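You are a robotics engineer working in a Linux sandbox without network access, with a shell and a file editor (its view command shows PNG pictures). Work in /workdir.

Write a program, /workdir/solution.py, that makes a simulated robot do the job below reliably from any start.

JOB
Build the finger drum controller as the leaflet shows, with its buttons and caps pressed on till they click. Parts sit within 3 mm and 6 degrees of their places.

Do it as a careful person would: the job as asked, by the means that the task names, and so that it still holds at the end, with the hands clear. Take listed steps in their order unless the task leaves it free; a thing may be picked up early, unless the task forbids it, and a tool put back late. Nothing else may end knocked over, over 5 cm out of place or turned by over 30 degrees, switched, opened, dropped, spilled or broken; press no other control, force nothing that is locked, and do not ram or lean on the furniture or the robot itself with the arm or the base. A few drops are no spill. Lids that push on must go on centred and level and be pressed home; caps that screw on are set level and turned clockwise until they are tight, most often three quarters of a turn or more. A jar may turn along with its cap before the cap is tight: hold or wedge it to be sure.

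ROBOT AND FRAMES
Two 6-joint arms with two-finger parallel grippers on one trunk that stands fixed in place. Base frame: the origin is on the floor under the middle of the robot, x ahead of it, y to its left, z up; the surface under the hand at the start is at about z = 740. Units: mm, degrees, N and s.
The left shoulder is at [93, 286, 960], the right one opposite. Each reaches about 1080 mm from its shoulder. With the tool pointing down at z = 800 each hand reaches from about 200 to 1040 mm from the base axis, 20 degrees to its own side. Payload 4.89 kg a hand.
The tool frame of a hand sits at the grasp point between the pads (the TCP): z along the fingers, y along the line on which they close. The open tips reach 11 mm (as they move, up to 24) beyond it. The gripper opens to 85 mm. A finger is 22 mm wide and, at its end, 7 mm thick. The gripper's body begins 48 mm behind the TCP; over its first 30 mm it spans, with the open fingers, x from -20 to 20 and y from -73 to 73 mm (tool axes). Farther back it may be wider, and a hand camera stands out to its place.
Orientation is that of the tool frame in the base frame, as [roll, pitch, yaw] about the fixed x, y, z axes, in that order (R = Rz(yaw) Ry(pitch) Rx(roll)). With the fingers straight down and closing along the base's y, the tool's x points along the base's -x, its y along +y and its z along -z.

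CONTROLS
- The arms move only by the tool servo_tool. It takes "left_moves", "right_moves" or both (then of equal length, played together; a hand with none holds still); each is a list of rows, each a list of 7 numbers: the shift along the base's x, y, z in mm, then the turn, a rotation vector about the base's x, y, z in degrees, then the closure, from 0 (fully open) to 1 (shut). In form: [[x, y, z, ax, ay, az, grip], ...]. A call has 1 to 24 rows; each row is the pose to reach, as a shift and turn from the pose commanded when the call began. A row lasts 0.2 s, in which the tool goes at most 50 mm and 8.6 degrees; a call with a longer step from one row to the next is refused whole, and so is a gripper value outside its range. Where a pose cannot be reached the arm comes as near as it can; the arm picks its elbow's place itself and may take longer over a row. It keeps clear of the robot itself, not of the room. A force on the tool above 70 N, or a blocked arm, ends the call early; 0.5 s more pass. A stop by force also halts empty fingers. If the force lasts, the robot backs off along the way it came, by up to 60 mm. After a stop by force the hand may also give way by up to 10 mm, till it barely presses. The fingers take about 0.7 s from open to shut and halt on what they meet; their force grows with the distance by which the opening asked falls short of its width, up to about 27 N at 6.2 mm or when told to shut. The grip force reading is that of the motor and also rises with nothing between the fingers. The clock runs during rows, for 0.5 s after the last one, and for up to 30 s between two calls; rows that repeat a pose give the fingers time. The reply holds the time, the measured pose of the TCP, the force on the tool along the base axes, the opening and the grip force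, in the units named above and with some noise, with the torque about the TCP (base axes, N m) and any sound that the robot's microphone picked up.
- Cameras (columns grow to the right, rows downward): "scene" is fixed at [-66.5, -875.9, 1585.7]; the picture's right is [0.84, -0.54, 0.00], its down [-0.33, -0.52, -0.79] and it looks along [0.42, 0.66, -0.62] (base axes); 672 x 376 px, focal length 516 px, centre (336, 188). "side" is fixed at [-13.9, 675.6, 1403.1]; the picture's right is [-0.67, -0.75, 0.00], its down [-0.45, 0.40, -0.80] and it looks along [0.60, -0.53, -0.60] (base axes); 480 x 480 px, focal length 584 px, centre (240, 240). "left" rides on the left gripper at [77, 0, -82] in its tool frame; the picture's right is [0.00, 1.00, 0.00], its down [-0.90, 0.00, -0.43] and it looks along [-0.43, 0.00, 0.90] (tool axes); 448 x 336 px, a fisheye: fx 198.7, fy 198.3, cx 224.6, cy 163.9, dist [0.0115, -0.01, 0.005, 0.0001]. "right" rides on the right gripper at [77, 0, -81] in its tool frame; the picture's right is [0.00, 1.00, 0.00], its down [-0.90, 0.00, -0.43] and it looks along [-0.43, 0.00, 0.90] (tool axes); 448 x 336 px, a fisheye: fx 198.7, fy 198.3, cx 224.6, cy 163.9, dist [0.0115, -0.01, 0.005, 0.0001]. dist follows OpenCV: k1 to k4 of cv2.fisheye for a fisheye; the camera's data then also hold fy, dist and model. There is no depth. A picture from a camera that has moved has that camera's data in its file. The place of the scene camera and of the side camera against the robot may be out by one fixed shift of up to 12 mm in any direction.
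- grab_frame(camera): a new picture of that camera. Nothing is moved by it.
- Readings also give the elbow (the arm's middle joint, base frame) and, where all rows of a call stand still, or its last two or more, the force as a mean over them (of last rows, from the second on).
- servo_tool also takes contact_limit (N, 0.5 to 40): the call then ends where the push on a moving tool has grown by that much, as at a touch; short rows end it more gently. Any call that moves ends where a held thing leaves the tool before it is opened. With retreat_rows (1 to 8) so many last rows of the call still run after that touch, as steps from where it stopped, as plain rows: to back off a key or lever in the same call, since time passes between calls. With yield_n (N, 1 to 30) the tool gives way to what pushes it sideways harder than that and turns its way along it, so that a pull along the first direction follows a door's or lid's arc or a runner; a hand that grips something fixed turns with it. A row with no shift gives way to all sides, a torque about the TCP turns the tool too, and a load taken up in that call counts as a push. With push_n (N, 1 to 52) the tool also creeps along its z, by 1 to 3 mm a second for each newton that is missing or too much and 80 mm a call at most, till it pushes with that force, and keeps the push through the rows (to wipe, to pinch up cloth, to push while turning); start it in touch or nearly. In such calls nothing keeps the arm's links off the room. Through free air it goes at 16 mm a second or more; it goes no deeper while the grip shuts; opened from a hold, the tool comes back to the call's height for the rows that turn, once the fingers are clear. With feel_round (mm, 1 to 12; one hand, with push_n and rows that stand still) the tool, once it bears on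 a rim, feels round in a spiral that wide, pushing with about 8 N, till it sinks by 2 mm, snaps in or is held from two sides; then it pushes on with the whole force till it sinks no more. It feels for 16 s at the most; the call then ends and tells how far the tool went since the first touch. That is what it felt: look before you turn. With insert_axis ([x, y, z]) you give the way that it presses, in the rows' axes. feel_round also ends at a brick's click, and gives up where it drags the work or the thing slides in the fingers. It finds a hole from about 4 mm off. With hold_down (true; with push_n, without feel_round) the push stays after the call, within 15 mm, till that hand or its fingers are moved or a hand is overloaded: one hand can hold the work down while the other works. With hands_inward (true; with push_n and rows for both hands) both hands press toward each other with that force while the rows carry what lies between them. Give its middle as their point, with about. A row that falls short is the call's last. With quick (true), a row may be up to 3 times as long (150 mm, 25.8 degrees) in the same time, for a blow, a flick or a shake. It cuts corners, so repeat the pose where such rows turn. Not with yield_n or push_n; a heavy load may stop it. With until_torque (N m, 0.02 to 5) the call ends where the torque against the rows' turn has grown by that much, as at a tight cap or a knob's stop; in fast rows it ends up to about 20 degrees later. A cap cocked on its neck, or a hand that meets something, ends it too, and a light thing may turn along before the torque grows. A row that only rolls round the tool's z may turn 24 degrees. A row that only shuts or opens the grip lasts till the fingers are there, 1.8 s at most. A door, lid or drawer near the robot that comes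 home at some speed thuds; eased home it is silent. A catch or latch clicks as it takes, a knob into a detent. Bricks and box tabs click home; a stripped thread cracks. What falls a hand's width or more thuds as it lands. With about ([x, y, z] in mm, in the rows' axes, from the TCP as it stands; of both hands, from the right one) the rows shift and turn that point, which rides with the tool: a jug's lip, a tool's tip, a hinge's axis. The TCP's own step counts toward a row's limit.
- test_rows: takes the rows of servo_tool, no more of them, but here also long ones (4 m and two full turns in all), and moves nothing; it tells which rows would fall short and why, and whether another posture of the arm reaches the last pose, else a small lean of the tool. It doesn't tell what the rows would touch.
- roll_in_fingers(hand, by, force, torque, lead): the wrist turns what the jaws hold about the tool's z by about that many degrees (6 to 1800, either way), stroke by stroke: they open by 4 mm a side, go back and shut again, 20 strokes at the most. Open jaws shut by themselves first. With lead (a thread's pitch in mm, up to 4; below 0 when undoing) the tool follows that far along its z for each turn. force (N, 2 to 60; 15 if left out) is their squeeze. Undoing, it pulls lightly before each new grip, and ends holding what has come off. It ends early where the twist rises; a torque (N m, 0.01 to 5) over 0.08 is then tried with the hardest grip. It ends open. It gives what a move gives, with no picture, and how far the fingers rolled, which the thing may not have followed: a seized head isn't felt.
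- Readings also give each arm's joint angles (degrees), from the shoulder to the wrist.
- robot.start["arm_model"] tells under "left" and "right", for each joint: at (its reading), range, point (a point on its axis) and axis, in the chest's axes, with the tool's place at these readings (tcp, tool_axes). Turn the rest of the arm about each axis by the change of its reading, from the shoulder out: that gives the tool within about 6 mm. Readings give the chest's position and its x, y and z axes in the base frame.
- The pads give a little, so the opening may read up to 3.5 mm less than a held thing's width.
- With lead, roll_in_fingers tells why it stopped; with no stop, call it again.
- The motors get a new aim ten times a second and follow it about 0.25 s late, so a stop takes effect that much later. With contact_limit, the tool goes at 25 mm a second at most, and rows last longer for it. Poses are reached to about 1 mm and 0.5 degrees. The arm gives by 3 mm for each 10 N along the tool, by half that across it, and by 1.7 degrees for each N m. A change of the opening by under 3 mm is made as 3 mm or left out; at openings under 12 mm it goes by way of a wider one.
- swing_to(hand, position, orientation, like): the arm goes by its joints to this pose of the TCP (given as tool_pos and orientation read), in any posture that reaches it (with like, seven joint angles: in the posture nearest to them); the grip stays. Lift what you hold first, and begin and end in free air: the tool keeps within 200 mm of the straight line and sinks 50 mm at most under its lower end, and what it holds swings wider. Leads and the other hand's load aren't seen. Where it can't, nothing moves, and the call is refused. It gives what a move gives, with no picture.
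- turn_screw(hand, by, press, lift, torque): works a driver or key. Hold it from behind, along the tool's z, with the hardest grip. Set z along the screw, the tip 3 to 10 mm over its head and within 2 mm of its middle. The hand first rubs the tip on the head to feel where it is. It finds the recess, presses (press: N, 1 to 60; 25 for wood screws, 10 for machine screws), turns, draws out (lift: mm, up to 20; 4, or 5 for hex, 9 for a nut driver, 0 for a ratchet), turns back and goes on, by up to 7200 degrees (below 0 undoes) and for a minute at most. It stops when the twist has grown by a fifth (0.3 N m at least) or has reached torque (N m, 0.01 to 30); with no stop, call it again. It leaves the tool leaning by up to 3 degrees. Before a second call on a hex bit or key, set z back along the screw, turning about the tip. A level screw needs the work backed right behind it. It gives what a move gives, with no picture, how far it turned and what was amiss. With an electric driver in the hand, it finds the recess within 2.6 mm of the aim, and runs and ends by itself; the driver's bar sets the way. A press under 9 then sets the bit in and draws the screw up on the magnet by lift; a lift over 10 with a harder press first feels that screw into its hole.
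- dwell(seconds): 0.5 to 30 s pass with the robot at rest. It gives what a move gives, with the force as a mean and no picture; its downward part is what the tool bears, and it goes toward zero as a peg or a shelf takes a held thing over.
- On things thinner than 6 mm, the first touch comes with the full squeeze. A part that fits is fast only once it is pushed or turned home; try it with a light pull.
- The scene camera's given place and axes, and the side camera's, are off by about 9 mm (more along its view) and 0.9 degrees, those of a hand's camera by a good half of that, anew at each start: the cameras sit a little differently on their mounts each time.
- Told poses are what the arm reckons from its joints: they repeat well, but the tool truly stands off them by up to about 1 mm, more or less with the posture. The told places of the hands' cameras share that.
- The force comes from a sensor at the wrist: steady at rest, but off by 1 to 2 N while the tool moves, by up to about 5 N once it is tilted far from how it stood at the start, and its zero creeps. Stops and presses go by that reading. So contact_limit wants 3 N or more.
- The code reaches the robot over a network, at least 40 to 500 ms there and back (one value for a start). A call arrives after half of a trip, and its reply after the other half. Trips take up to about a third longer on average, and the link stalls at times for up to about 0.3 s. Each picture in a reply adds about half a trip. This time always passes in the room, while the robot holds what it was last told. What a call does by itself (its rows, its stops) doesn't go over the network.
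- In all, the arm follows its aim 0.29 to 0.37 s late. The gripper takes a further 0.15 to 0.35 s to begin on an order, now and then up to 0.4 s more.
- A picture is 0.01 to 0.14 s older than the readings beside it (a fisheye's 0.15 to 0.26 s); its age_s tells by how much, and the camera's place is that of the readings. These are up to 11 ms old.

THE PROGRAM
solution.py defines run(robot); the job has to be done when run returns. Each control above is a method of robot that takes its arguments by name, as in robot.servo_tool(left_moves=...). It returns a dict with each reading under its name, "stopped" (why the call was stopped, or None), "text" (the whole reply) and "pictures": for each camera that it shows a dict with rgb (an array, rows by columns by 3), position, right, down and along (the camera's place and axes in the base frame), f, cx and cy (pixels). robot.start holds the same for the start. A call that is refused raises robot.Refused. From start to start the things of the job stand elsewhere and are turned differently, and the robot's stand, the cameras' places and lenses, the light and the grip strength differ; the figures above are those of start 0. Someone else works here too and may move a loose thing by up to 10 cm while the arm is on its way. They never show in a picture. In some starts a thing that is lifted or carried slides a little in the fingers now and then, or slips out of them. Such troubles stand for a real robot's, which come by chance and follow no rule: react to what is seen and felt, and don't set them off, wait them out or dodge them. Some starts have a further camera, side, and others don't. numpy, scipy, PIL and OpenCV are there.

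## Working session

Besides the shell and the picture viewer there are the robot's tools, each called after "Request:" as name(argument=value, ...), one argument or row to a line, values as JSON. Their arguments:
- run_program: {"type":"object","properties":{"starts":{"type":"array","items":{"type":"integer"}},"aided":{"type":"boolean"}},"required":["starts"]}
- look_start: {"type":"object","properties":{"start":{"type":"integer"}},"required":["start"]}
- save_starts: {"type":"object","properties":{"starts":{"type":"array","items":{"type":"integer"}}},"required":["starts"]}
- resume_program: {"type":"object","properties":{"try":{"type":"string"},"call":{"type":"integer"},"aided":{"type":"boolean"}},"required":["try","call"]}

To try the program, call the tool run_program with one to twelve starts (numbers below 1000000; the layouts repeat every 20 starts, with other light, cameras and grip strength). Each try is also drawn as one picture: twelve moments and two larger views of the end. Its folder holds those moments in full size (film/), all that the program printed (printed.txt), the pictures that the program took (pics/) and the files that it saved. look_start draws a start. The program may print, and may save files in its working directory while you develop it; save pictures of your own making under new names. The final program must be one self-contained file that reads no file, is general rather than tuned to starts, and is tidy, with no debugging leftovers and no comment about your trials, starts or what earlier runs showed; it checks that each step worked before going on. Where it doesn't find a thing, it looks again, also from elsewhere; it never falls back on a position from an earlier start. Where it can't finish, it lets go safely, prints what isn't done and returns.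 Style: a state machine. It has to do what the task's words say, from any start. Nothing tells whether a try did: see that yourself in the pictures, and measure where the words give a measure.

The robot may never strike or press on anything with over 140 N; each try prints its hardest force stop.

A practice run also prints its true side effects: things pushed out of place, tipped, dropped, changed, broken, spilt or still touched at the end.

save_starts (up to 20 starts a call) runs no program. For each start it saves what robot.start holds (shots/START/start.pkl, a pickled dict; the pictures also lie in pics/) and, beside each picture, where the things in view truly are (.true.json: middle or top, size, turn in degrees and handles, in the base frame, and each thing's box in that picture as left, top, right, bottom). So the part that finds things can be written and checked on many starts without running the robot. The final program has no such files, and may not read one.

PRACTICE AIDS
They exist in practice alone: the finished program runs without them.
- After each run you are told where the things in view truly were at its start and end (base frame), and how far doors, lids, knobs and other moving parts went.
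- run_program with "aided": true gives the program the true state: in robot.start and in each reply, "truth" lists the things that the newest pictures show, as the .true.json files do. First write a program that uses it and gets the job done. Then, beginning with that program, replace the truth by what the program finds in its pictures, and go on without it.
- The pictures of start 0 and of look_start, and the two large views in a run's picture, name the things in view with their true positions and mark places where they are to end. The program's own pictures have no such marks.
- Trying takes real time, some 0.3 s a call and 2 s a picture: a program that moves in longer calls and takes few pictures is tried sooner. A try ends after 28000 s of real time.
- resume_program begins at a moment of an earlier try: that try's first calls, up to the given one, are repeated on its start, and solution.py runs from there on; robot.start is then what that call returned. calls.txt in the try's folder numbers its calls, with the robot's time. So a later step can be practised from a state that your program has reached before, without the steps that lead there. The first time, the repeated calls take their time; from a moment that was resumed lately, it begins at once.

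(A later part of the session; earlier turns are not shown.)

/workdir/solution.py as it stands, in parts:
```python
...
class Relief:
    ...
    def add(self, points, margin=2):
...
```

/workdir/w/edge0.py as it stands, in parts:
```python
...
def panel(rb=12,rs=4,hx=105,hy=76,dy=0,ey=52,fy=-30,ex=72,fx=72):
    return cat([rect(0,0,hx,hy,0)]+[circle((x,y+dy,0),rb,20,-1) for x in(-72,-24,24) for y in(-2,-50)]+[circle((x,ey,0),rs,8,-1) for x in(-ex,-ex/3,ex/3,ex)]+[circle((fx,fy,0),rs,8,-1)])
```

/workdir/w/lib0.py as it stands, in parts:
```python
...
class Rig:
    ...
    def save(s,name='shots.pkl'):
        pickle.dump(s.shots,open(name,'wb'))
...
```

Request:
run_program(
  starts=[220,221,222,223,224,225,226,227,228,229],
)

```text
start 220: the program ran to its end; ended at 1103 s after 461 calls; force stops 0; side effects: none; picture: runs/029_start220/film.png
truly, at the start (base frame, mm): controller case middle [638.0, 75.0, 766.0], turned -90.0 degrees; green circuit board middle [643.0, -187.0, 766.0], turned -90.0 degrees; cream top panel middle [638.0, 340.0, 765.0], turned -90.0 degrees; red arcade button middle [398.0, 211.0, 753.0], turned -78.0 degrees; yellow arcade button middle [481.0, 445.0, 762.0], turned -136.0 degrees; blue arcade button middle [485.0, 188.0, 762.0], turned 68.0 degrees; blue arcade button middle [440.0, 283.0, 762.0], turned -104.0 degrees; red arcade button middle [343.0, 383.0, 753.0], turned -106.0 degrees; yellow arcade button middle [479.0, 368.0, 762.0], turned -158.0 degrees; silver encoder cap middle [446.0, 19.0, 757.0], turned 40.0 degrees; silver encoder cap middle [499.0, -38.0, 757.0], turned 178.0 degrees; silver encoder cap middle [487.0, -186.0, 757.0], turned 116.0 degrees; silver encoder cap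 middle [602.0, -332.0, 748.0], turned 87.0 degrees; orange fader cap middle [496.0, -330.0, 747.0], turned -115.0 degrees; grey project board middle [593.0, 75.0, 748.0], turned -90.0 degrees
truly, at the end (base frame, mm): controller case middle [638.0, 75.0, 766.0], turned -90.0 degrees; green circuit board middle [639.0, 75.0, 776.0], turned -90.0 degrees; cream top panel middle [639.0, 75.0, 786.0], turned -90.0 degrees; red arcade button middle [637.0, 147.0, 780.0], turned -72.0 degrees; yellow arcade button middle [589.0, 51.0, 780.0], turned -135.0 degrees; blue arcade button middle [637.0, 51.0, 780.0], turned 75.0 degrees; blue arcade button middle [589.0, 147.0, 780.0], turned -94.0 degrees; red arcade button middle [589.0, 99.0, 780.0], turned -101.0 degrees; yellow arcade button middle [637.0, 99.0, 780.0], turned -162.0 degrees; silver encoder cap middle [691.0, 99.0, 791.0], turned 72.0 degrees; silver encoder cap middle [691.0, 148.0, 792.0], turned -159.0 degrees; silver encoder cap middle [691.0, 51.0, 791.0], turned 105.0 degrees; silver encoder cap middle [691.0, 3.0, 791.0], turned -4.0 degrees; orange fader cap middle [609.0, 3.0, 789.0], turned 90.0 degrees; cooler power button middle [589.0, -663.0, 760.0], slid to -0.0 (shut 0.0, open 1.0); cooler speed button middle [618.0, -631.0, 760.0], slid to -0.0 (shut 0.0, open 1.0)
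truly, parts that move: cooler power button slides from 0 (shut) to 1 (open) mm: -0 at the start, -0 to -0 on the way, -0 at the end; cooler speed button slides from 0 (shut) to 1 (open) mm: -0 at the start, -0 to -0 on the way, -0 at the end; cooler swing button slides from 0 (shut) to 1 (open) mm: -0 at the start, -0 to -0 on the way, -0 at the end; cooler cool button slides from 0 (shut) to 1 (open) mm: -0 at the start, -0 to -0 on the way, -0 at the end
TAKE_PART: the red button has been moved
INSPECT: the red button is no longer where it was
The controller is built.

start 221: the program ran to its end; ended at 1053 s after 461 calls; force stops 0; side effects: none; picture: runs/029_start221/film.png
truly, at the start (base frame, mm): controller case middle [689.0, -16.0, 766.0], turned -104.0 degrees; green circuit board middle [707.0, -284.0, 766.0], turned -90.0 degrees; cream top panel middle [700.0, 243.0, 765.0], turned -90.0 degrees; red arcade button middle [551.0, 83.0, 762.0], turned -90.0 degrees; yellow arcade button middle [447.0, 314.0, 753.0], turned -81.0 degrees; blue arcade button middle [417.0, 225.0, 754.0], turned -136.0 degrees; blue arcade button middle [413.0, 37.0, 753.0], turned -52.0 degrees; red arcade button middle [419.0, 122.0, 754.0], turned -99.0 degrees; yellow arcade button middle [551.0, 143.0, 762.0], turned -90.0 degrees; silver encoder cap middle [404.0, -18.0, 748.0], turned -44.0 degrees; silver encoder cap middle [587.0, -182.0, 757.0], turned 1.0 degrees; silver encoder cap middle [417.0, -272.0, 748.0], turned 150.0 degrees; silver encoder cap middle [439.0, -231.0, 748.0], turned -2.0 degrees; orange fader cap middle [465.0, -431.0, 747.0], turned 143.0 degrees; grey project board middle [656.0, -22.0, 748.0], turned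 -90.0 degrees; cooler swing button middle [727.0, -669.0, 760.0], slid to -0.0 (shut 0.0, open 1.0)
truly, at the end (base frame, mm): controller case middle [689.0, -16.0, 766.0], turned -104.0 degrees; green circuit board middle [689.0, -16.0, 776.0], turned -104.0 degrees; cream top panel middle [689.0, -16.0, 786.0], turned -104.0 degrees; red arcade button middle [705.0, 54.0, 780.0], turned -98.0 degrees; yellow arcade button middle [635.0, -27.0, 780.0], turned -112.0 degrees; blue arcade button middle [658.0, 66.0, 780.0], turned 2.0 degrees; blue arcade button middle [682.0, -39.0, 780.0], turned -40.0 degrees; red arcade button middle [647.0, 19.0, 780.0], turned 49.0 degrees; yellow arcade button middle [693.0, 8.0, 780.0], turned -84.0 degrees; silver encoder cap middle [746.0, -5.0, 791.0], turned -82.0 degrees; silver encoder cap middle [757.0, 41.0, 791.0], turned -28.0 degrees; silver encoder cap middle [723.0, -98.0, 792.0], turned 122.0 degrees; silver encoder cap middle [734.0, -52.0, 791.0], turned -36.0 degrees; orange fader cap middle [643.0, -78.0, 789.0], turned 76.0 degrees; teal band t-shirt middle [678.0, 569.0, 776.0], its own corners (two of the hem, then the upper outer ends) [[673.0, 648.0, 745.0], [681.0, 576.0, 745.0], [579.0, 519.0, 745.0], [754.0, 623.0, 745.0]], the middle of its top edge [654.0, 485.0, 749.0], 21% lying open; shirt basket middle [668.0, 572.0, 785.0], turned 180.0 degrees
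truly, parts that move: cooler swing button slides from 0 (shut) to 1 (open) mm: -0 at the start, -0 to -0 on the way, -0 at the end; cooler speed button slides from 0 (shut) to 1 (open) mm: -0 at the start, -0 to -0 on the way, -0 at the end; cooler cool button slides from 0 (shut) to 1 (open) mm: -0 at the start, -0 to -0 on the way, -0 at the end; seventh cooler louvre turns from 0 (shut) to 35 (open) degrees: 0 at the start, 0 to 0 on the way, 0 at the end
The controller is built.

start 222: the program ran to its end; ended at 800 s after 377 calls; force stops 0; side effects: none; picture: runs/029_start222/film.png
truly, at the start (base frame, mm): controller case middle [665.0, 18.0, 766.0], turned 85.0 degrees; green circuit board middle [643.0, -237.0, 766.0], turned -90.0 degrees; cream top panel middle [638.0, 290.0, 765.0], turned -90.0 degrees; red arcade button middle [528.0, 104.0, 762.0], turned -32.0 degrees; yellow arcade button middle [467.0, 395.0, 762.0], turned -121.0 degrees; blue arcade button middle [508.0, 24.0, 762.0], turned 121.0 degrees; blue arcade button middle [392.0, 75.0, 753.0], turned -66.0 degrees; red arcade button middle [352.0, 213.0, 753.0], turned 105.0 degrees; yellow arcade button middle [453.0, 244.0, 762.0], turned -17.0 degrees; silver encoder cap middle [461.0, 42.0, 757.0], turned -105.0 degrees; silver encoder cap middle [451.0, -143.0, 757.0], turned -4.0 degrees; silver encoder cap middle [476.0, -199.0, 757.0], turned -70.0 degrees; silver encoder cap middle [412.0, -245.0, 748.0], turned -145.0 degrees; orange fader cap middle [386.0, -304.0, 747.0], turned 96.0 degrees; grey project board middle [593.0, 25.0, 748.0], turned -90.0 degrees
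truly, at the end (base frame, mm): controller case middle [665.0, 18.0, 766.0], turned 85.0 degrees; green circuit board middle [666.0, 17.0, 776.0], turned 85.0 degrees; cream top panel middle [666.0, 17.0, 786.0], turned 85.0 degrees; red arcade button middle [662.0, -55.0, 780.0], turned -23.0 degrees; yellow arcade button middle [717.0, 37.0, 780.0], turned -130.0 degrees; blue arcade button middle [669.0, 41.0, 780.0], turned 130.0 degrees; blue arcade button middle [710.0, -59.0, 780.0], turned -43.0 degrees; red arcade button middle [713.0, -11.0, 780.0], turned 112.0 degrees; yellow arcade button middle [666.0, -7.0, 780.0], turned -7.0 degrees; silver encoder cap middle [608.0, -51.0, 791.0], turned -95.0 degrees; silver encoder cap middle [612.0, -3.0, 791.0], turned -27.0 degrees; silver encoder cap middle [616.0, 45.0, 791.0], turned -83.0 degrees; silver encoder cap middle [620.0, 93.0, 791.0], turned -165.0 degrees; orange fader cap middle [701.0, 86.0, 790.0], turned 86.0 degrees; shirt basket middle [618.0, 622.0, 785.0], turned 180.0 degrees; cooler power button middle [589.0, -713.0, 760.0], slid to -0.0 (shut 0.0, open 1.0)
truly, parts that move: cooler speed button slides from 0 (shut) to 1 (open) mm: -0 at the start, -0 to -0 on the way, -0 at the end; cooler power button slides from 0 (shut) to 1 (open) mm: -0 at the start, -0 to -0 on the way, -0 at the end; cooler cool button slides from 0 (shut) to 1 (open) mm: -0 at the start, -0 to -0 on the way, -0 at the end
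The controller is built.

start 223: the program ran to its end; ended at 869 s after 395 calls; force stops 0; side effects: none; picture: runs/029_start223/film.png
truly, at the start (base frame, mm): controller case middle [638.0, 125.0, 766.0], turned -90.0 degrees; green circuit board middle [643.0, -137.0, 766.0], turned -90.0 degrees; cream top panel middle [638.0, 390.0, 765.0], turned -90.0 degrees; red arcade button middle [366.0, 240.0, 753.0], turned 41.0 degrees; yellow arcade button middle [380.0, 449.0, 753.0], turned -145.0 degrees; blue arcade button middle [300.0, 274.0, 753.0], turned -173.0 degrees; blue arcade button middle [367.0, 305.0, 753.0], turned 159.0 degrees; red arcade button middle [490.0, 343.0, 762.0], turned 38.0 degrees; yellow arcade button middle [391.0, 171.0, 753.0], turned -11.0 degrees; silver encoder cap middle [484.0, 68.0, 757.0], turned 134.0 degrees; silver encoder cap middle [511.0, -11.0, 757.0], turned 114.0 degrees; silver encoder cap middle [382.0, -84.0, 748.0], turned 175.0 degrees; silver encoder cap middle [498.0, -192.0, 757.0], turned -76.0 degrees; orange fader cap middle [385.0, -241.0, 747.0], turned 127.0 degrees; teal band t-shirt middle [628.0, 719.0, 776.0], its own corners (two of the hem, then the upper outer ends) [[623.0, 798.0, 745.0], [631.0, 726.0, 745.0], [529.0, 669.0, 745.0], [704.0, 773.0, 745.0]], the middle of its top edge [605.0, 635.0, 749.0], 21% lying open; shirt basket middle [618.0, 722.0, 785.0], turned 180.0 degrees
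truly, at the end (base frame, mm): controller case middle [637.0, 124.0, 766.0], turned -89.0 degrees; green circuit board middle [637.0, 124.0, 776.0], turned -89.0 degrees; cream top panel middle [636.0, 125.0, 786.0], turned -89.0 degrees; red arcade button middle [586.0, 148.0, 780.0], turned 50.0 degrees; yellow arcade button middle [587.0, 100.0, 780.0], turned -149.0 degrees; blue arcade button middle [586.0, 196.0, 780.0], turned 66.0 degrees; blue arcade button middle [635.0, 101.0, 780.0], turned 176.0 degrees; red arcade button middle [634.0, 197.0, 780.0], turned 38.0 degrees; yellow arcade button middle [634.0, 149.0, 780.0], turned 5.0 degrees; silver encoder cap middle [688.0, 197.0, 791.0], turned 148.0 degrees; silver encoder cap middle [689.0, 149.0, 791.0], turned 124.0 degrees; silver encoder cap middle [690.0, 53.0, 791.0], turned 146.0 degrees; silver encoder cap middle [689.0, 101.0, 791.0], turned -92.0 degrees; orange fader cap middle [608.0, 52.0, 790.0], turned 91.0 degrees; cooler power button middle [589.0, -613.0, 760.0], slid to -0.0 (shut 0.0, open 1.0); cooler speed button middle [618.0, -582.0, 760.0], slid to -0.0 (shut 0.0, open 1.0)
truly, parts that move: cooler power button slides from 0 (shut) to 1 (open) mm: -0 at the start, -0 to -0 on the way, -0 at the end; cooler speed button slides from 0 (shut) to 1 (open) mm: -0 at the start, -0 to -0 on the way, -0 at the end; cooler swing button slides from 0 (shut) to 1 (open) mm: -0 at the start, -0 to -0 on the way, -0 at the end; cooler cool button slides from 0 (shut) to 1 (open) mm: -0 at the start, -0 to -0 on the way, -0 at the end; seventh cooler louvre turns from 0 (shut) to 35 (open) degrees: 0 at the start, 0 to 0 on the way, 0 at the end
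TAKE_SHEET: the right arm's move ended early: stopped in row 4 (right hand): the held thing left the tool; the commanded pose is now the measured one
The controller is built.

start 224: the program ran to its end; ended at 862 s after 391 calls; force stops 0; side effects: none; picture: runs/029_start224/film.png
truly, at the start (base frame, mm): controller case middle [644.0, 48.0, 766.0], turned -90.0 degrees; green circuit board middle [649.0, -214.0, 766.0], turned -90.0 degrees; cream top panel middle [644.0, 313.0, 765.0], turned -90.0 degrees; red arcade button middle [396.0, 113.0, 753.0], turned -110.0 degrees; yellow arcade button middle [491.0, 424.0, 762.0], turned 146.0 degrees; blue arcade button middle [484.0, 325.0, 762.0], turned -35.0 degrees; blue arcade button middle [501.0, 37.0, 762.0], turned -124.0 degrees; red arcade button middle [414.0, 203.0, 753.0], turned 115.0 degrees; yellow arcade button middle [349.0, 242.0, 753.0], turned -115.0 degrees; silver encoder cap middle [360.0, -6.0, 748.0], turned -116.0 degrees; silver encoder cap middle [534.0, -40.0, 757.0], turned -145.0 degrees; silver encoder cap middle [389.0, -244.0, 748.0], turned -77.0 degrees; silver encoder cap middle [470.0, -194.0, 757.0], turned -99.0 degrees; orange fader cap middle [383.0, -332.0, 747.0], turned -127.0 degrees; grey project board middle [599.0, 48.0, 748.0], turned -90.0 degrees; controller leaflet middle [882.0, 25.0, 873.0], turned -90.0 degrees
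truly, at the end (base frame, mm): controller case middle [644.0, 47.0, 766.0], turned -90.0 degrees; green circuit board middle [644.0, 48.0, 776.0], turned -90.0 degrees; cream top panel middle [645.0, 47.0, 786.0], turned -90.0 degrees; red arcade button middle [595.0, 71.0, 780.0], turned -105.0 degrees; yellow arcade button middle [595.0, 23.0, 780.0], turned 140.0 degrees; blue arcade button middle [595.0, 119.0, 780.0], turned -37.0 degrees; blue arcade button middle [643.0, 23.0, 780.0], turned -114.0 degrees; red arcade button middle [643.0, 119.0, 780.0], turned 133.0 degrees; yellow arcade button middle [643.0, 71.0, 780.0], turned -103.0 degrees; silver encoder cap middle [696.0, 72.0, 791.0], turned -74.0 degrees; silver encoder cap middle [696.0, 120.0, 791.0], turned -139.0 degrees; silver encoder cap middle [697.0, -24.0, 791.0], turned -83.0 degrees; silver encoder cap middle [697.0, 24.0, 791.0], turned -115.0 degrees; orange fader cap middle [615.0, -24.0, 789.0], turned -89.0 degrees; teal band t-shirt middle [628.0, 619.0, 776.0], its own corners (two of the hem, then the upper outer ends) [[623.0, 698.0, 745.0], [631.0, 626.0, 745.0], [529.0, 569.0, 745.0], [704.0, 673.0, 745.0]], the middle of its top edge [604.0, 535.0, 749.0], 21% lying open; shirt basket middle [618.0, 622.0, 785.0], turned 180.0 degrees
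truly, parts that move: cooler speed button slides from 0 (shut) to 1 (open) mm: -0 at the start, -0 to -0 on the way, -0 at the end; cooler power button slides from 0 (shut) to 1 (open) mm: -0 at the start, -0 to -0 on the way, -0 at the end; cooler swing button slides from 0 (shut) to 1 (open) mm: -0 at the start, -0 to -0 on the way, -0 at the end; cooler cool button slides from 0 (shut) to 1 (open) mm: -0 at the start, -0 to -0 on the way, -0 at the end
INSPECT: the yellow button is no longer where it was
The controller is built.

start 225: the program ran to its end; ended at 818 s after 378 calls; force stops 0; side effects: none; picture: runs/029_start225/film.png
truly, at the start (base frame, mm): controller case middle [738.0, 25.0, 766.0], turned -90.0 degrees; green circuit board middle [743.0, -237.0, 766.0], turned -90.0 degrees; cream top panel middle [738.0, 290.0, 765.0], turned -90.0 degrees; red arcade button middle [426.0, 144.0, 753.0], turned 33.0 degrees; yellow arcade button middle [394.0, 368.0, 753.0], turned 146.0 degrees; blue arcade button middle [543.0, 308.0, 762.0], turned -161.0 degrees; blue arcade button middle [542.0, 151.0, 762.0], turned 0.0 degrees; red arcade button middle [598.0, 183.0, 762.0], turned 168.0 degrees; yellow arcade button middle [578.0, 102.0, 762.0], turned -2.0 degrees; silver encoder cap middle [588.0, -26.0, 757.0], turned 38.0 degrees; silver encoder cap middle [485.0, -144.0, 748.0], turned 143.0 degrees; silver encoder cap middle [561.0, -168.0, 757.0], turned -23.0 degrees; silver encoder cap middle [477.0, -235.0, 748.0], turned 11.0 degrees; orange fader cap middle [580.0, -349.0, 756.0], turned 28.0 degrees; grey project board middle [693.0, 25.0, 748.0], turned -90.0 degrees; controller leaflet middle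 [967.0, 88.0, 873.0], turned -88.0 degrees
truly, at the end (base frame, mm): controller case middle [738.0, 25.0, 766.0], turned -90.0 degrees; green circuit board middle [738.0, 25.0, 776.0], turned -90.0 degrees; cream top panel middle [738.0, 24.0, 786.0], turned -90.0 degrees; red arcade button middle [688.0, 48.0, 780.0], turned 44.0 degrees; yellow arcade button middle [688.0, 0.0, 780.0], turned 151.0 degrees; blue arcade button middle [688.0, 96.0, 780.0], turned -159.0 degrees; blue arcade button middle [736.0, 0.0, 780.0], turned 9.0 degrees; red arcade button middle [736.0, 96.0, 780.0], turned 177.0 degrees; yellow arcade button middle [736.0, 48.0, 780.0], turned 6.0 degrees; silver encoder cap middle [790.0, 97.0, 791.0], turned 53.0 degrees; silver encoder cap middle [790.0, 1.0, 792.0], turned 129.0 degrees; silver encoder cap middle [790.0, 49.0, 791.0], turned -33.0 degrees; silver encoder cap middle [790.0, -47.0, 791.0], turned -2.0 degrees; orange fader cap middle [708.0, -47.0, 789.0], turned 90.0 degrees; shirt basket middle [718.0, 622.0, 785.0], turned 180.0 degrees; teal band t-shirt middle [728.0, 619.0, 776.0], its own corners (two of the hem, then the upper outer ends) [[723.0, 698.0, 745.0], [731.0, 626.0, 745.0], [629.0, 569.0, 745.0], [804.0, 673.0, 745.0]], the middle of its top edge [704.0, 534.0, 749.0], 21% lying open
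truly, parts that move: cooler power button slides from 0 (shut) to 1 (open) mm: -0 at the start, -0 to -0 on the way, -0 at the end; cooler speed button slides from 0 (shut) to 1 (open) mm: -0 at the start, -0 to -0 on the way, -0 at the end; seventh cooler louvre turns from 0 (shut) to 35 (open) degrees: 0 at the start, 0 to 0 on the way, 0 at the end; sixth cooler louvre turns from 0 (shut) to 35 (open) degrees: 0 at the start, 0 to 0 on the way, 0 at the end; cooler swing button slides from 0 (shut) to 1 (open) mm: -0 at the start, -0 to -0 on the way, -0 at the end; cooler cool button slides from 0 (shut) to 1 (open) mm: -0 at the start, -0 to -0 on the way, -0 at the end
The controller is built.

start 226: the program ran to its end; ended at 869 s after 397 calls; force stops 0; side effects: none; picture: runs/029_start226/film.png
truly, at the start (base frame, mm): controller case middle [718.0, 76.0, 766.0], turned -86.0 degrees; green circuit board middle [743.0, -187.0, 766.0], turned -90.0 degrees; cream top panel middle [738.0, 340.0, 765.0], turned -90.0 degrees; red arcade button middle [540.0, 276.0, 762.0], turned 129.0 degrees; yellow arcade button middle [405.0, 413.0, 753.0], turned -30.0 degrees; blue arcade button middle [540.0, 352.0, 762.0], turned 41.0 degrees; blue arcade button middle [594.0, 140.0, 762.0], turned -123.0 degrees; red arcade button middle [588.0, 360.0, 762.0], turned -90.0 degrees; yellow arcade button middle [490.0, 214.0, 753.0], turned -97.0 degrees; silver encoder cap middle [496.0, -6.0, 748.0], turned 100.0 degrees; silver encoder cap middle [475.0, -94.0, 748.0], turned -57.0 degrees; silver encoder cap middle [573.0, -115.0, 757.0], turned -128.0 degrees; silver encoder cap middle [503.0, -158.0, 748.0], turned 69.0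 degrees; orange fader cap middle [559.0, -307.0, 756.0], turned -20.0 degrees; grey project board middle [693.0, 75.0, 748.0], turned -90.0 degrees
truly, at the end (base frame, mm): controller case middle [718.0, 76.0, 766.0], turned -86.0 degrees; green circuit board middle [718.0, 76.0, 776.0], turned -86.0 degrees; cream top panel middle [718.0, 76.0, 786.0], turned -86.0 degrees; red arcade button middle [711.0, 148.0, 780.0], turned 143.0 degrees; yellow arcade button middle [670.0, 48.0, 780.0], turned -28.0 degrees; blue arcade button middle [663.0, 144.0, 780.0], turned 47.0 degrees; blue arcade button middle [718.0, 52.0, 780.0], turned -107.0 degrees; red arcade button middle [667.0, 96.0, 780.0], turned -86.0 degrees; yellow arcade button middle [714.0, 100.0, 780.0], turned -77.0 degrees; silver encoder cap middle [765.0, 152.0, 792.0], turned 112.0 degrees; silver encoder cap middle [772.0, 56.0, 792.0], turned -62.0 degrees; silver encoder cap middle [768.0, 104.0, 792.0], turned -136.0 degrees; silver encoder cap middle [776.0, 8.0, 791.0], turned 67.0 degrees; orange fader cap middle [694.0, 2.0, 789.0], turned -86.0 degrees; cooler power button middle [689.0, -663.0, 760.0], slid to -0.0 (shut 0.0, open 1.0); cooler speed button middle [718.0, -632.0, 760.0], slid to -0.0 (shut 0.0, open 1.0)
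truly, parts that move: cooler power button slides from 0 (shut) to 1 (open) mm: -0 at the start, -0 to -0 on the way, -0 at the end; cooler speed button slides from 0 (shut) to 1 (open) mm: -0 at the start, -0 to -0 on the way, -0 at the end; cooler cool button slides from 0 (shut) to 1 (open) mm: -0 at the start, -0 to -0 on the way, -0 at the end; seventh cooler louvre turns from 0 (shut) to 35 (open) degrees: 0 at the start, 0 to 0 on the way, 0 at the end; sixth cooler louvre turns from 0 (shut) to 35 (open) degrees: 0 at the start, 0 to 0 on the way, 0 at the end; cooler swing button slides from 0 (shut) to 1 (open) mm: -0 at the start, -0 to -0 on the way, -0 at the end
TAKE_SHEET: the circuit board has been moved
The controller is built.

start 227: the program ran to its end; ended at 1039 s after 405 calls; force stops 0; side effects: none; picture: runs/029_start227/film.png
truly, at the start (base frame, mm): controller case middle [792.0, -4.0, 766.0], turned 180.0 degrees; green circuit board middle [793.0, -237.0, 766.0], turned -90.0 degrees; cream top panel middle [788.0, 290.0, 765.0], turned -90.0 degrees; red arcade button middle [531.0, 204.0, 753.0], turned -17.0 degrees; yellow arcade button middle [548.0, 399.0, 753.0], turned 118.0 degrees; blue arcade button middle [634.0, 123.0, 762.0], turned 35.0 degrees; blue arcade button middle [589.0, 284.0, 762.0], turned 139.0 degrees; red arcade button middle [507.0, 142.0, 753.0], turned -170.0 degrees; yellow arcade button middle [719.0, 121.0, 762.0], turned 176.0 degrees; silver encoder cap middle [496.0, -80.0, 748.0], turned 109.0 degrees; silver encoder cap middle [650.0, -51.0, 757.0], turned -110.0 degrees; silver encoder cap middle [592.0, -225.0, 757.0], turned 146.0 degrees; silver encoder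 cap middle [645.0, -253.0, 757.0], turned -47.0 degrees; orange fader cap middle [583.0, -385.0, 747.0], turned -139.0 degrees; grey project board middle [743.0, 25.0, 748.0], turned -90.0 degrees; teal band t-shirt middle [778.0, 619.0, 776.0], its own corners (two of the hem, then the upper outer ends) [[773.0, 698.0, 745.0], [781.0, 626.0, 745.0], [679.0, 569.0, 745.0], [854.0, 673.0, 745.0]], the middle of its top edge [754.0, 534.0, 749.0], 21% lying open
truly, at the end (base frame, mm): controller case middle [792.0, -4.0, 766.0], turned 180.0 degrees; green circuit board middle [792.0, -4.0, 776.0], turned 180.0 degrees; cream top panel middle [792.0, -5.0, 786.0], turned 180.0 degrees; red arcade button middle [816.0, 45.0, 780.0], turned -90.0 degrees; yellow arcade button middle [768.0, 45.0, 780.0], turned 34.0 degrees; blue arcade button middle [768.0, -3.0, 780.0], turned -36.0 degrees; blue arcade button middle [864.0, 45.0, 780.0], turned 49.0 degrees; red arcade button middle [864.0, -3.0, 780.0], turned 128.0 degrees; yellow arcade button middle [816.0, -3.0, 780.0], turned 105.0 degrees; silver encoder cap middle [720.0, -56.0, 791.0], turned 180.0 degrees; silver encoder cap middle [864.0, -57.0, 791.0], turned -171.0 degrees; silver encoder cap middle [768.0, -56.0, 791.0], turned -145.0 degrees; silver encoder cap middle [816.0, -56.0, 791.0], turned 27.0 degrees; orange fader cap middle [720.0, 26.0, 790.0], turned -180.0 degrees
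truly, parts that move: cooler swing button slides from 0 (shut) to 1 (open) mm: -0 at the start, -0 to -0 on the way, -0 at the end; cooler cool button slides from 0 (shut) to 1 (open) mm: -0 at the start, -0 to -0 on the way, -0 at the end; seventh cooler louvre turns from 0 (shut) to 35 (open) degrees: 0 at the start, 0 to 0 on the way, 0 at the end
INSPECT: the encoder cap is no longer where it was
The controller is built.

start 228: the program ran to its end; ended at 980 s after 452 calls; force stops 0; side effects: none; picture: runs/029_start228/film.png
truly, at the start (base frame, mm): controller case middle [655.0, 175.0, 766.0], turned -90.0 degrees; green circuit board middle [661.0, -87.0, 766.0], turned -90.0 degrees; cream top panel middle [654.0, 440.0, 765.0], turned -90.0 degrees; red arcade button middle [542.0, 285.0, 762.0], turned 72.0 degrees; yellow arcade button middle [481.0, 561.0, 762.0], turned 28.0 degrees; blue arcade button middle [437.0, 393.0, 754.0], turned -93.0 degrees; blue arcade button middle [402.0, 341.0, 753.0], turned 88.0 degrees; red arcade button middle [365.0, 244.0, 753.0], turned 96.0 degrees; yellow arcade button middle [526.0, 162.0, 762.0], turned 139.0 degrees; silver encoder cap middle [377.0, 160.0, 748.0], turned 86.0 degrees; silver encoder cap middle [505.0, -6.0, 757.0], turned 140.0 degrees; silver encoder cap middle [380.0, -47.0, 748.0], turned 146.0 degrees; silver encoder cap middle [506.0, -89.0, 757.0], turned -90.0 degrees; orange fader cap middle [485.0, -167.0, 756.0], turned -54.0 degrees; grey project board middle [610.0, 175.0, 748.0], turned -90.0 degrees; teal band t-shirt middle [628.0, 769.0, 776.0], its own corners (two of the hem, then the upper outer ends) [[623.0, 848.0, 745.0], [631.0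, 776.0, 745.0], [529.0, 719.0, 745.0], [705.0, 823.0, 745.0]], the middle of its top edge [605.0, 685.0, 749.0], 21% lying open
truly, at the end (base frame, mm): controller case middle [656.0, 175.0, 766.0], turned -90.0 degrees; green circuit board middle [656.0, 175.0, 776.0], turned -90.0 degrees; cream top panel middle [656.0, 175.0, 786.0], turned -90.0 degrees; red arcade button middle [654.0, 247.0, 780.0], turned 91.0 degrees; yellow arcade button middle [606.0, 151.0, 780.0], turned 7.0 degrees; blue arcade button middle [606.0, 247.0, 780.0], turned -86.0 degrees; blue arcade button middle [654.0, 151.0, 780.0], turned 91.0 degrees; red arcade button middle [606.0, 199.0, 780.0], turned 105.0 degrees; yellow arcade button middle [654.0, 199.0, 780.0], turned 155.0 degrees; silver encoder cap middle [709.0, 103.0, 792.0], turned -46.0 degrees; silver encoder cap middle [708.0, 247.0, 791.0], turned 154.0 degrees; silver encoder cap middle [708.0, 151.0, 791.0], turned 169.0 degrees; silver encoder cap middle [708.0, 199.0, 791.0], turned -57.0 degrees; orange fader cap middle [626.0, 103.0, 789.0], turned -90.0 degrees; cooler power button middle [589.0, -563.0, 760.0], slid to -0.0 (shut 0.0, open 1.0); cooler speed button middle [618.0, -532.0, 760.0], slid to -0.0 (shut 0.0, open 1.0)
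truly, parts that move: cooler power button slides from 0 (shut) to 1 (open) mm: -0 at the start, -0 to -0 on the way, -0 at the end; cooler speed button slides from 0 (shut) to 1 (open) mm: -0 at the start, -0 to -0 on the way, -0 at the end; cooler swing button slides from 0 (shut) to 1 (open) mm: -0 at the start, -0 to -0 on the way, -0 at the end; cooler cool button slides from 0 (shut) to 1 (open) mm: -0 at the start, -0 to -0 on the way, -0 at the end; seventh cooler louvre turns from 0 (shut) to 35 (open) degrees: 0 at the start, 0 to 0 on the way, 0 at the end
INSERT: the left arm's move ended early: stopped in row 6 (left hand): the held thing left the tool; the commanded pose is now the measured one
The controller is built.

start 229: the program ran to its end; ended at 896 s after 421 calls; force stops 0; side effects: none; picture: runs/029_start229/film.png
truly, at the start (base frame, mm): controller case middle [698.0, 168.0, 766.0], turned -90.0 degrees; green circuit board middle [704.0, -94.0, 766.0], turned -90.0 degrees; cream top panel middle [697.0, 433.0, 765.0], turned -90.0 degrees; red arcade button middle [409.0, 249.0, 753.0], turned -110.0 degrees; yellow arcade button middle [415.0, 514.0, 753.0], turned -101.0 degrees; blue arcade button middle [504.0, 461.0, 762.0], turned -24.0 degrees; blue arcade button middle [473.0, 261.0, 753.0], turned -52.0 degrees; red arcade button middle [552.0, 339.0, 762.0], turned 170.0 degrees; yellow arcade button middle [425.0, 414.0, 753.0], turned -163.0 degrees; silver encoder cap middle [534.0, 120.0, 757.0], turned 74.0 degrees; silver encoder cap middle [467.0, 18.0, 748.0], turned 11.0 degrees; silver encoder cap middle [544.0, -95.0, 757.0], turned -10.0 degrees; silver encoder cap middle [550.0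, -239.0, 749.0], turned -1.0 degrees; orange fader cap middle [506.0, -204.0, 756.0], turned 65.0 degrees; grey project board middle [653.0, 168.0, 748.0], turned -90.0 degrees; cooler swing button middle [727.0, -469.0, 760.0], slid to -0.0 (shut 0.0, open 1.0)
truly, at the end (base frame, mm): controller case middle [698.0, 168.0, 766.0], turned -90.0 degrees; green circuit board middle [698.0, 169.0, 776.0], turned -90.0 degrees; cream top panel middle [698.0, 169.0, 786.0], turned -90.0 degrees; red arcade button middle [648.0, 193.0, 780.0], turned -92.0 degrees; yellow arcade button middle [648.0, 145.0, 780.0], turned -97.0 degrees; blue arcade button middle [648.0, 241.0, 780.0], turned -33.0 degrees; blue arcade button middle [696.0, 145.0, 780.0], turned -32.0 degrees; red arcade button middle [696.0, 241.0, 780.0], turned 173.0 degrees; yellow arcade button middle [696.0, 193.0, 780.0], turned -170.0 degrees; silver encoder cap middle [750.0, 241.0, 791.0], turned 87.0 degrees; silver encoder cap middle [750.0, 193.0, 791.0], turned 20.0 degrees; silver encoder cap middle [750.0, 145.0, 791.0], turned 21.0 degrees; silver encoder cap middle [750.0, 97.0, 791.0], turned -26.0 degrees; orange fader cap middle [668.0, 97.0, 789.0], turned 90.0 degrees; cooler power button middle [639.0, -563.0, 760.0], slid to -0.0 (shut 0.0, open 1.0); cooler speed button middle [668.0, -532.0, 760.0], slid to -0.0 (shut 0.0, open 1.0)
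truly, parts that move: cooler swing button slides from 0 (shut) to 1 (open) mm: -0 at the start, -0 to -0 on the way, -0 at the end; cooler power button slides from 0 (shut) to 1 (open) mm: -0 at the start, -0 to -0 on the way, -0 at the end; cooler speed button slides from 0 (shut) to 1 (open) mm: -0 at the start, -0 to -0 on the way, -0 at the end; cooler cool button slides from 0 (shut) to 1 (open) mm: -0 at the start, -0 to -0 on the way, -0 at the end; seventh cooler louvre turns from 0 (shut) to 35 (open) degrees: 0 at the start, 0 to 0 on the way, 0 at the end; sixth cooler louvre turns from 0 (shut) to 35 (open) degrees: 0 at the start, 0 to 0 on the way, 0 at the end
The controller is built.
```

```bash
cd /workdir && cat > w/check029.py <<'E'
import numpy as np
# case(x,y,yaw) pcb(x,y,z,yaw) panel(x,y,z,yaw) red,yellow,blue,blue,red,yellow  4 caps  fader(x,y,z,yaw)
D={
220:((638,75,-90),(639,75,776,-90),(639,75,786,-90),[(637,147,780),(589,51,780),(637,51,780),(589,147,780),(589,99,780),(637,99,780)],[(691,99,791),(691,148,792),(691,51,791),(691,3,791)],(609,3,789,90)),
221:((689,-16,-104),(689,-16,776,-104),(689,-16,786,-104),[(705,54,780),(635,-27,780),(658,66,780),(682,-39,780),(647,19,780),(693,8,780)],[(746,-5,791),(757,41,791),(723,-98,792),(734,-52,791)],(643,-78,789,76)),
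222:((665,18,85),(666,17,776,85),(666,17,786,85),[(662,-55,780),(717,37,780),(669,41,780),(710,-59,780),(713,-11,780),(666,-7,780)],[(608,-51,791),(612,-3,791),(616,45,791),(620,93,791)],(701,86,790,86)),
223:((637,124,-89),(637,124,776,-89),(636,125,786,-89),[(586,148,780),(587,100,780),(586,196,780),(635,101,780),(634,197,780),(634,149,780)],[(688,197,791),(689,149,791),(690,53,791),(689,101,791)],(608,52,790,91)),
224:((644,47,-90),(644,48,776,-90),(645,47,786,-90),[(595,71,780),(595,23,780),(595,119,780),(643,23,780),(643,119,780),(643,71,780)],[(696,72,791),(696,120,791),(697,-24,791),(697,24,791)],(615,-24,789,-89)),
225:((738,25,-90),(738,25,776,-90),(738,24,786,-90),[(688,48,780),(688,0,780),(688,96,780),(736,0,780),(736,96,780),(736,48,780)],[(790,97,791),(790,1,792),(790,49,791),(790,-47,791)],(708,-47,789,90)),
226:((718,76,-86),(718,76,776,-86),(718,76,786,-86),[(711,148,780),(670,48,780),(663,144,780),(718,52,780),(667,96,780),(714,100,780)],[(765,152,792),(772,56,792),(768,104,792),(776,8,791)],(694,2,789,-86)),
227:((792,-4,180),(792,-4,776,180),(792,-5,786,180),[(816,45,780),(768,45,780),(768,-3,780),(864,45,780),(864,-3,780),(816,-3,780)],[(720,-56,791),(864,-57,791),(768,-56,791),(816,-56,791)],(720,26,790,-180)),
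228:((656,175,-90),(656,175,776,-90),(656,175,786,-90),[(654,247,780),(606,151,780),(606,247,780),(654,151,780),(606,199,780),(654,199,780)],[(709,103,792),(708,247,791),(708,151,791),(708,199,791)],(626,103,789,-90)),
229:((698,168,-90),(698,169,776,-90),(698,169,786,-90),[(648,193,780),(648,145,780),(648,241,780),(696,145,780),(696,241,780),(696,193,780)],[(750,241,791),(750,193,791),(750,145,791),(750,97,791)],(668,97,789,90)),
}
P={'red':[(-72,-2),(-24,-50)],'yellow':[(-24,-2),(24,-50)],'blue':[(24,-2),(-72,-50)],'enc':[(x,52) for x in(-72,-24,24,72)]}
w=lambda a,m=360:(a+m/2)%m-m/2
for s,(c,pcb,pan,bs,es,f) in D.items():
    a=np.radians(c[2]);R=np.array([[np.cos(a),np.sin(a)],[-np.sin(a),np.cos(a)]]);L=lambda p:R@(np.array(p[:2])-c[:2])
    d=[np.linalg.norm(L(pcb)),np.linalg.norm(L(pan)),np.linalg.norm(L(f)-(72,-30))];used=set()
    for k,p in list(zip('red yellow blue blue red yellow'.split(),bs))+[('enc',e) for e in es]:
        q=min(P[k],key=lambda q:np.linalg.norm(L(p)-q));used.add(q);d.append(np.linalg.norm(L(p)-q))
    print(s,'places filled',len(used),'max off %.1f mm'%max(d),'max turn',max(abs(w(pcb[3]-c[2])),abs(w(pan[3]-c[2])),abs(w(f[3]-c[2],180))))
E
python3 w/check029.py; for s in 220 221 222 223 224 225 226 227 228 229; do cmp runs/029_start$s/solution.py solution.py; done
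```

```text
220 places filled 10 max off 1.4 mm max turn 0.0
221 places filled 10 max off 1.1 mm max turn 0.0
222 places filled 10 max off 2.1 mm max turn 1.0
223 places filled 10 max off 1.4 mm max turn 0.0
224 places filled 10 max off 1.4 mm max turn 1.0
225 places filled 10 max off 1.0 mm max turn 0.0
226 places filled 10 max off 1.1 mm max turn 0.0
227 places filled 10 max off 1.0 mm max turn 0.0
228 places filled 10 max off 1.0 mm max turn 0.0
229 places filled 10 max off 1.0 mm max turn 0.0
```

View /workdir/runs/029_start228/film.png

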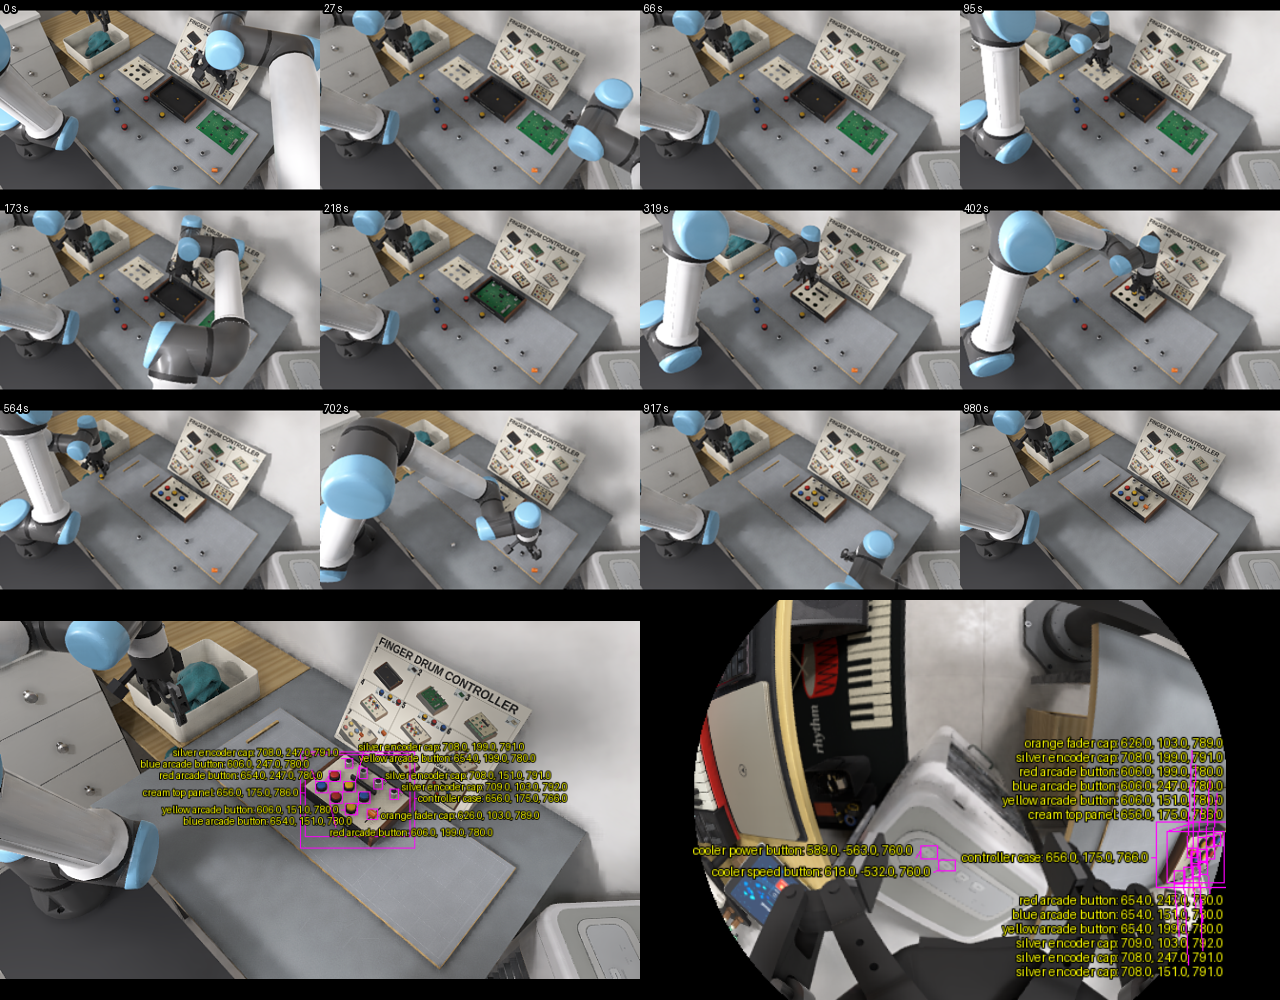

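```bash
cd /workdir && for s in 223 228; do echo == $s; grep -v "servo_tool$\|grab_frame$" runs/029_start$s/calls.txt | head -5 | cut -c1-200; done; grep -n -i "start [0-9]\|trial\|earlier run\|debug\|TODO:\|import os\|open(" solution.py; grep -n "print(" solution.py; ls runs/029_start223/film; python3 - <<'E'
from PIL import Image
W=Image.new('RGB',(1280,3*570))
for i,s in enumerate((223,226,227)):
    W.paste(Image.open(f'runs/029_start{s}/film.png').crop((0,0,1280,590)).resize((1280,570)),(0,570*i))
W.save('w/m.png')
E
```

```text
== 223
== 228
1337:        if not self.todo:
1106:                print(f"{state.name}: {fault}")
1113:            print("The controller is built.")
1115:            print("Not done:", ", ".join([step.model.name for step in self.todo] + ["the last check"]))
00_0s.png
01_32s.png
02_66s.png
03_96s.png
04_156s.png
05_205s.png
06_281s.png
07_353s.png
08_450s.png
09_558s.png
10_734s.png
11_869s.png
```

View /workdir/w/m.png

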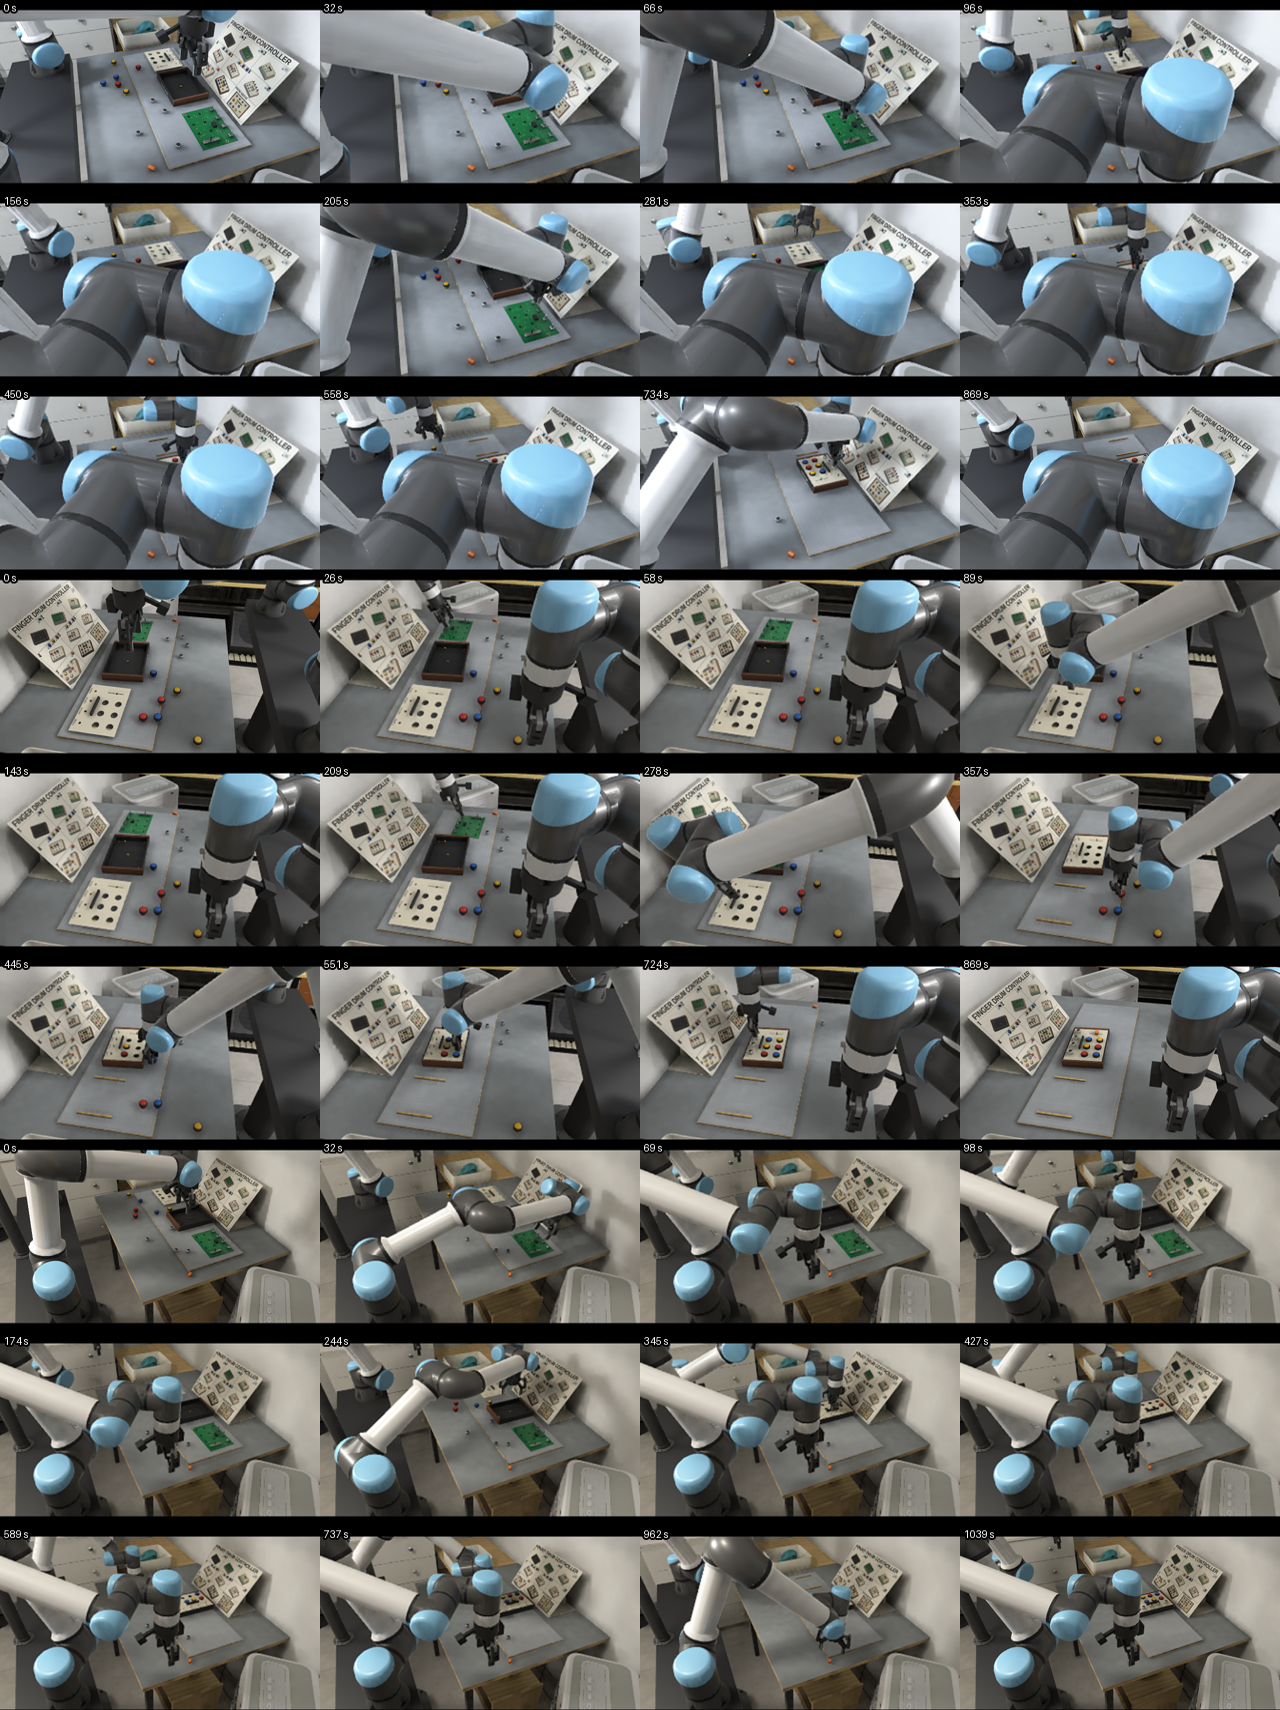

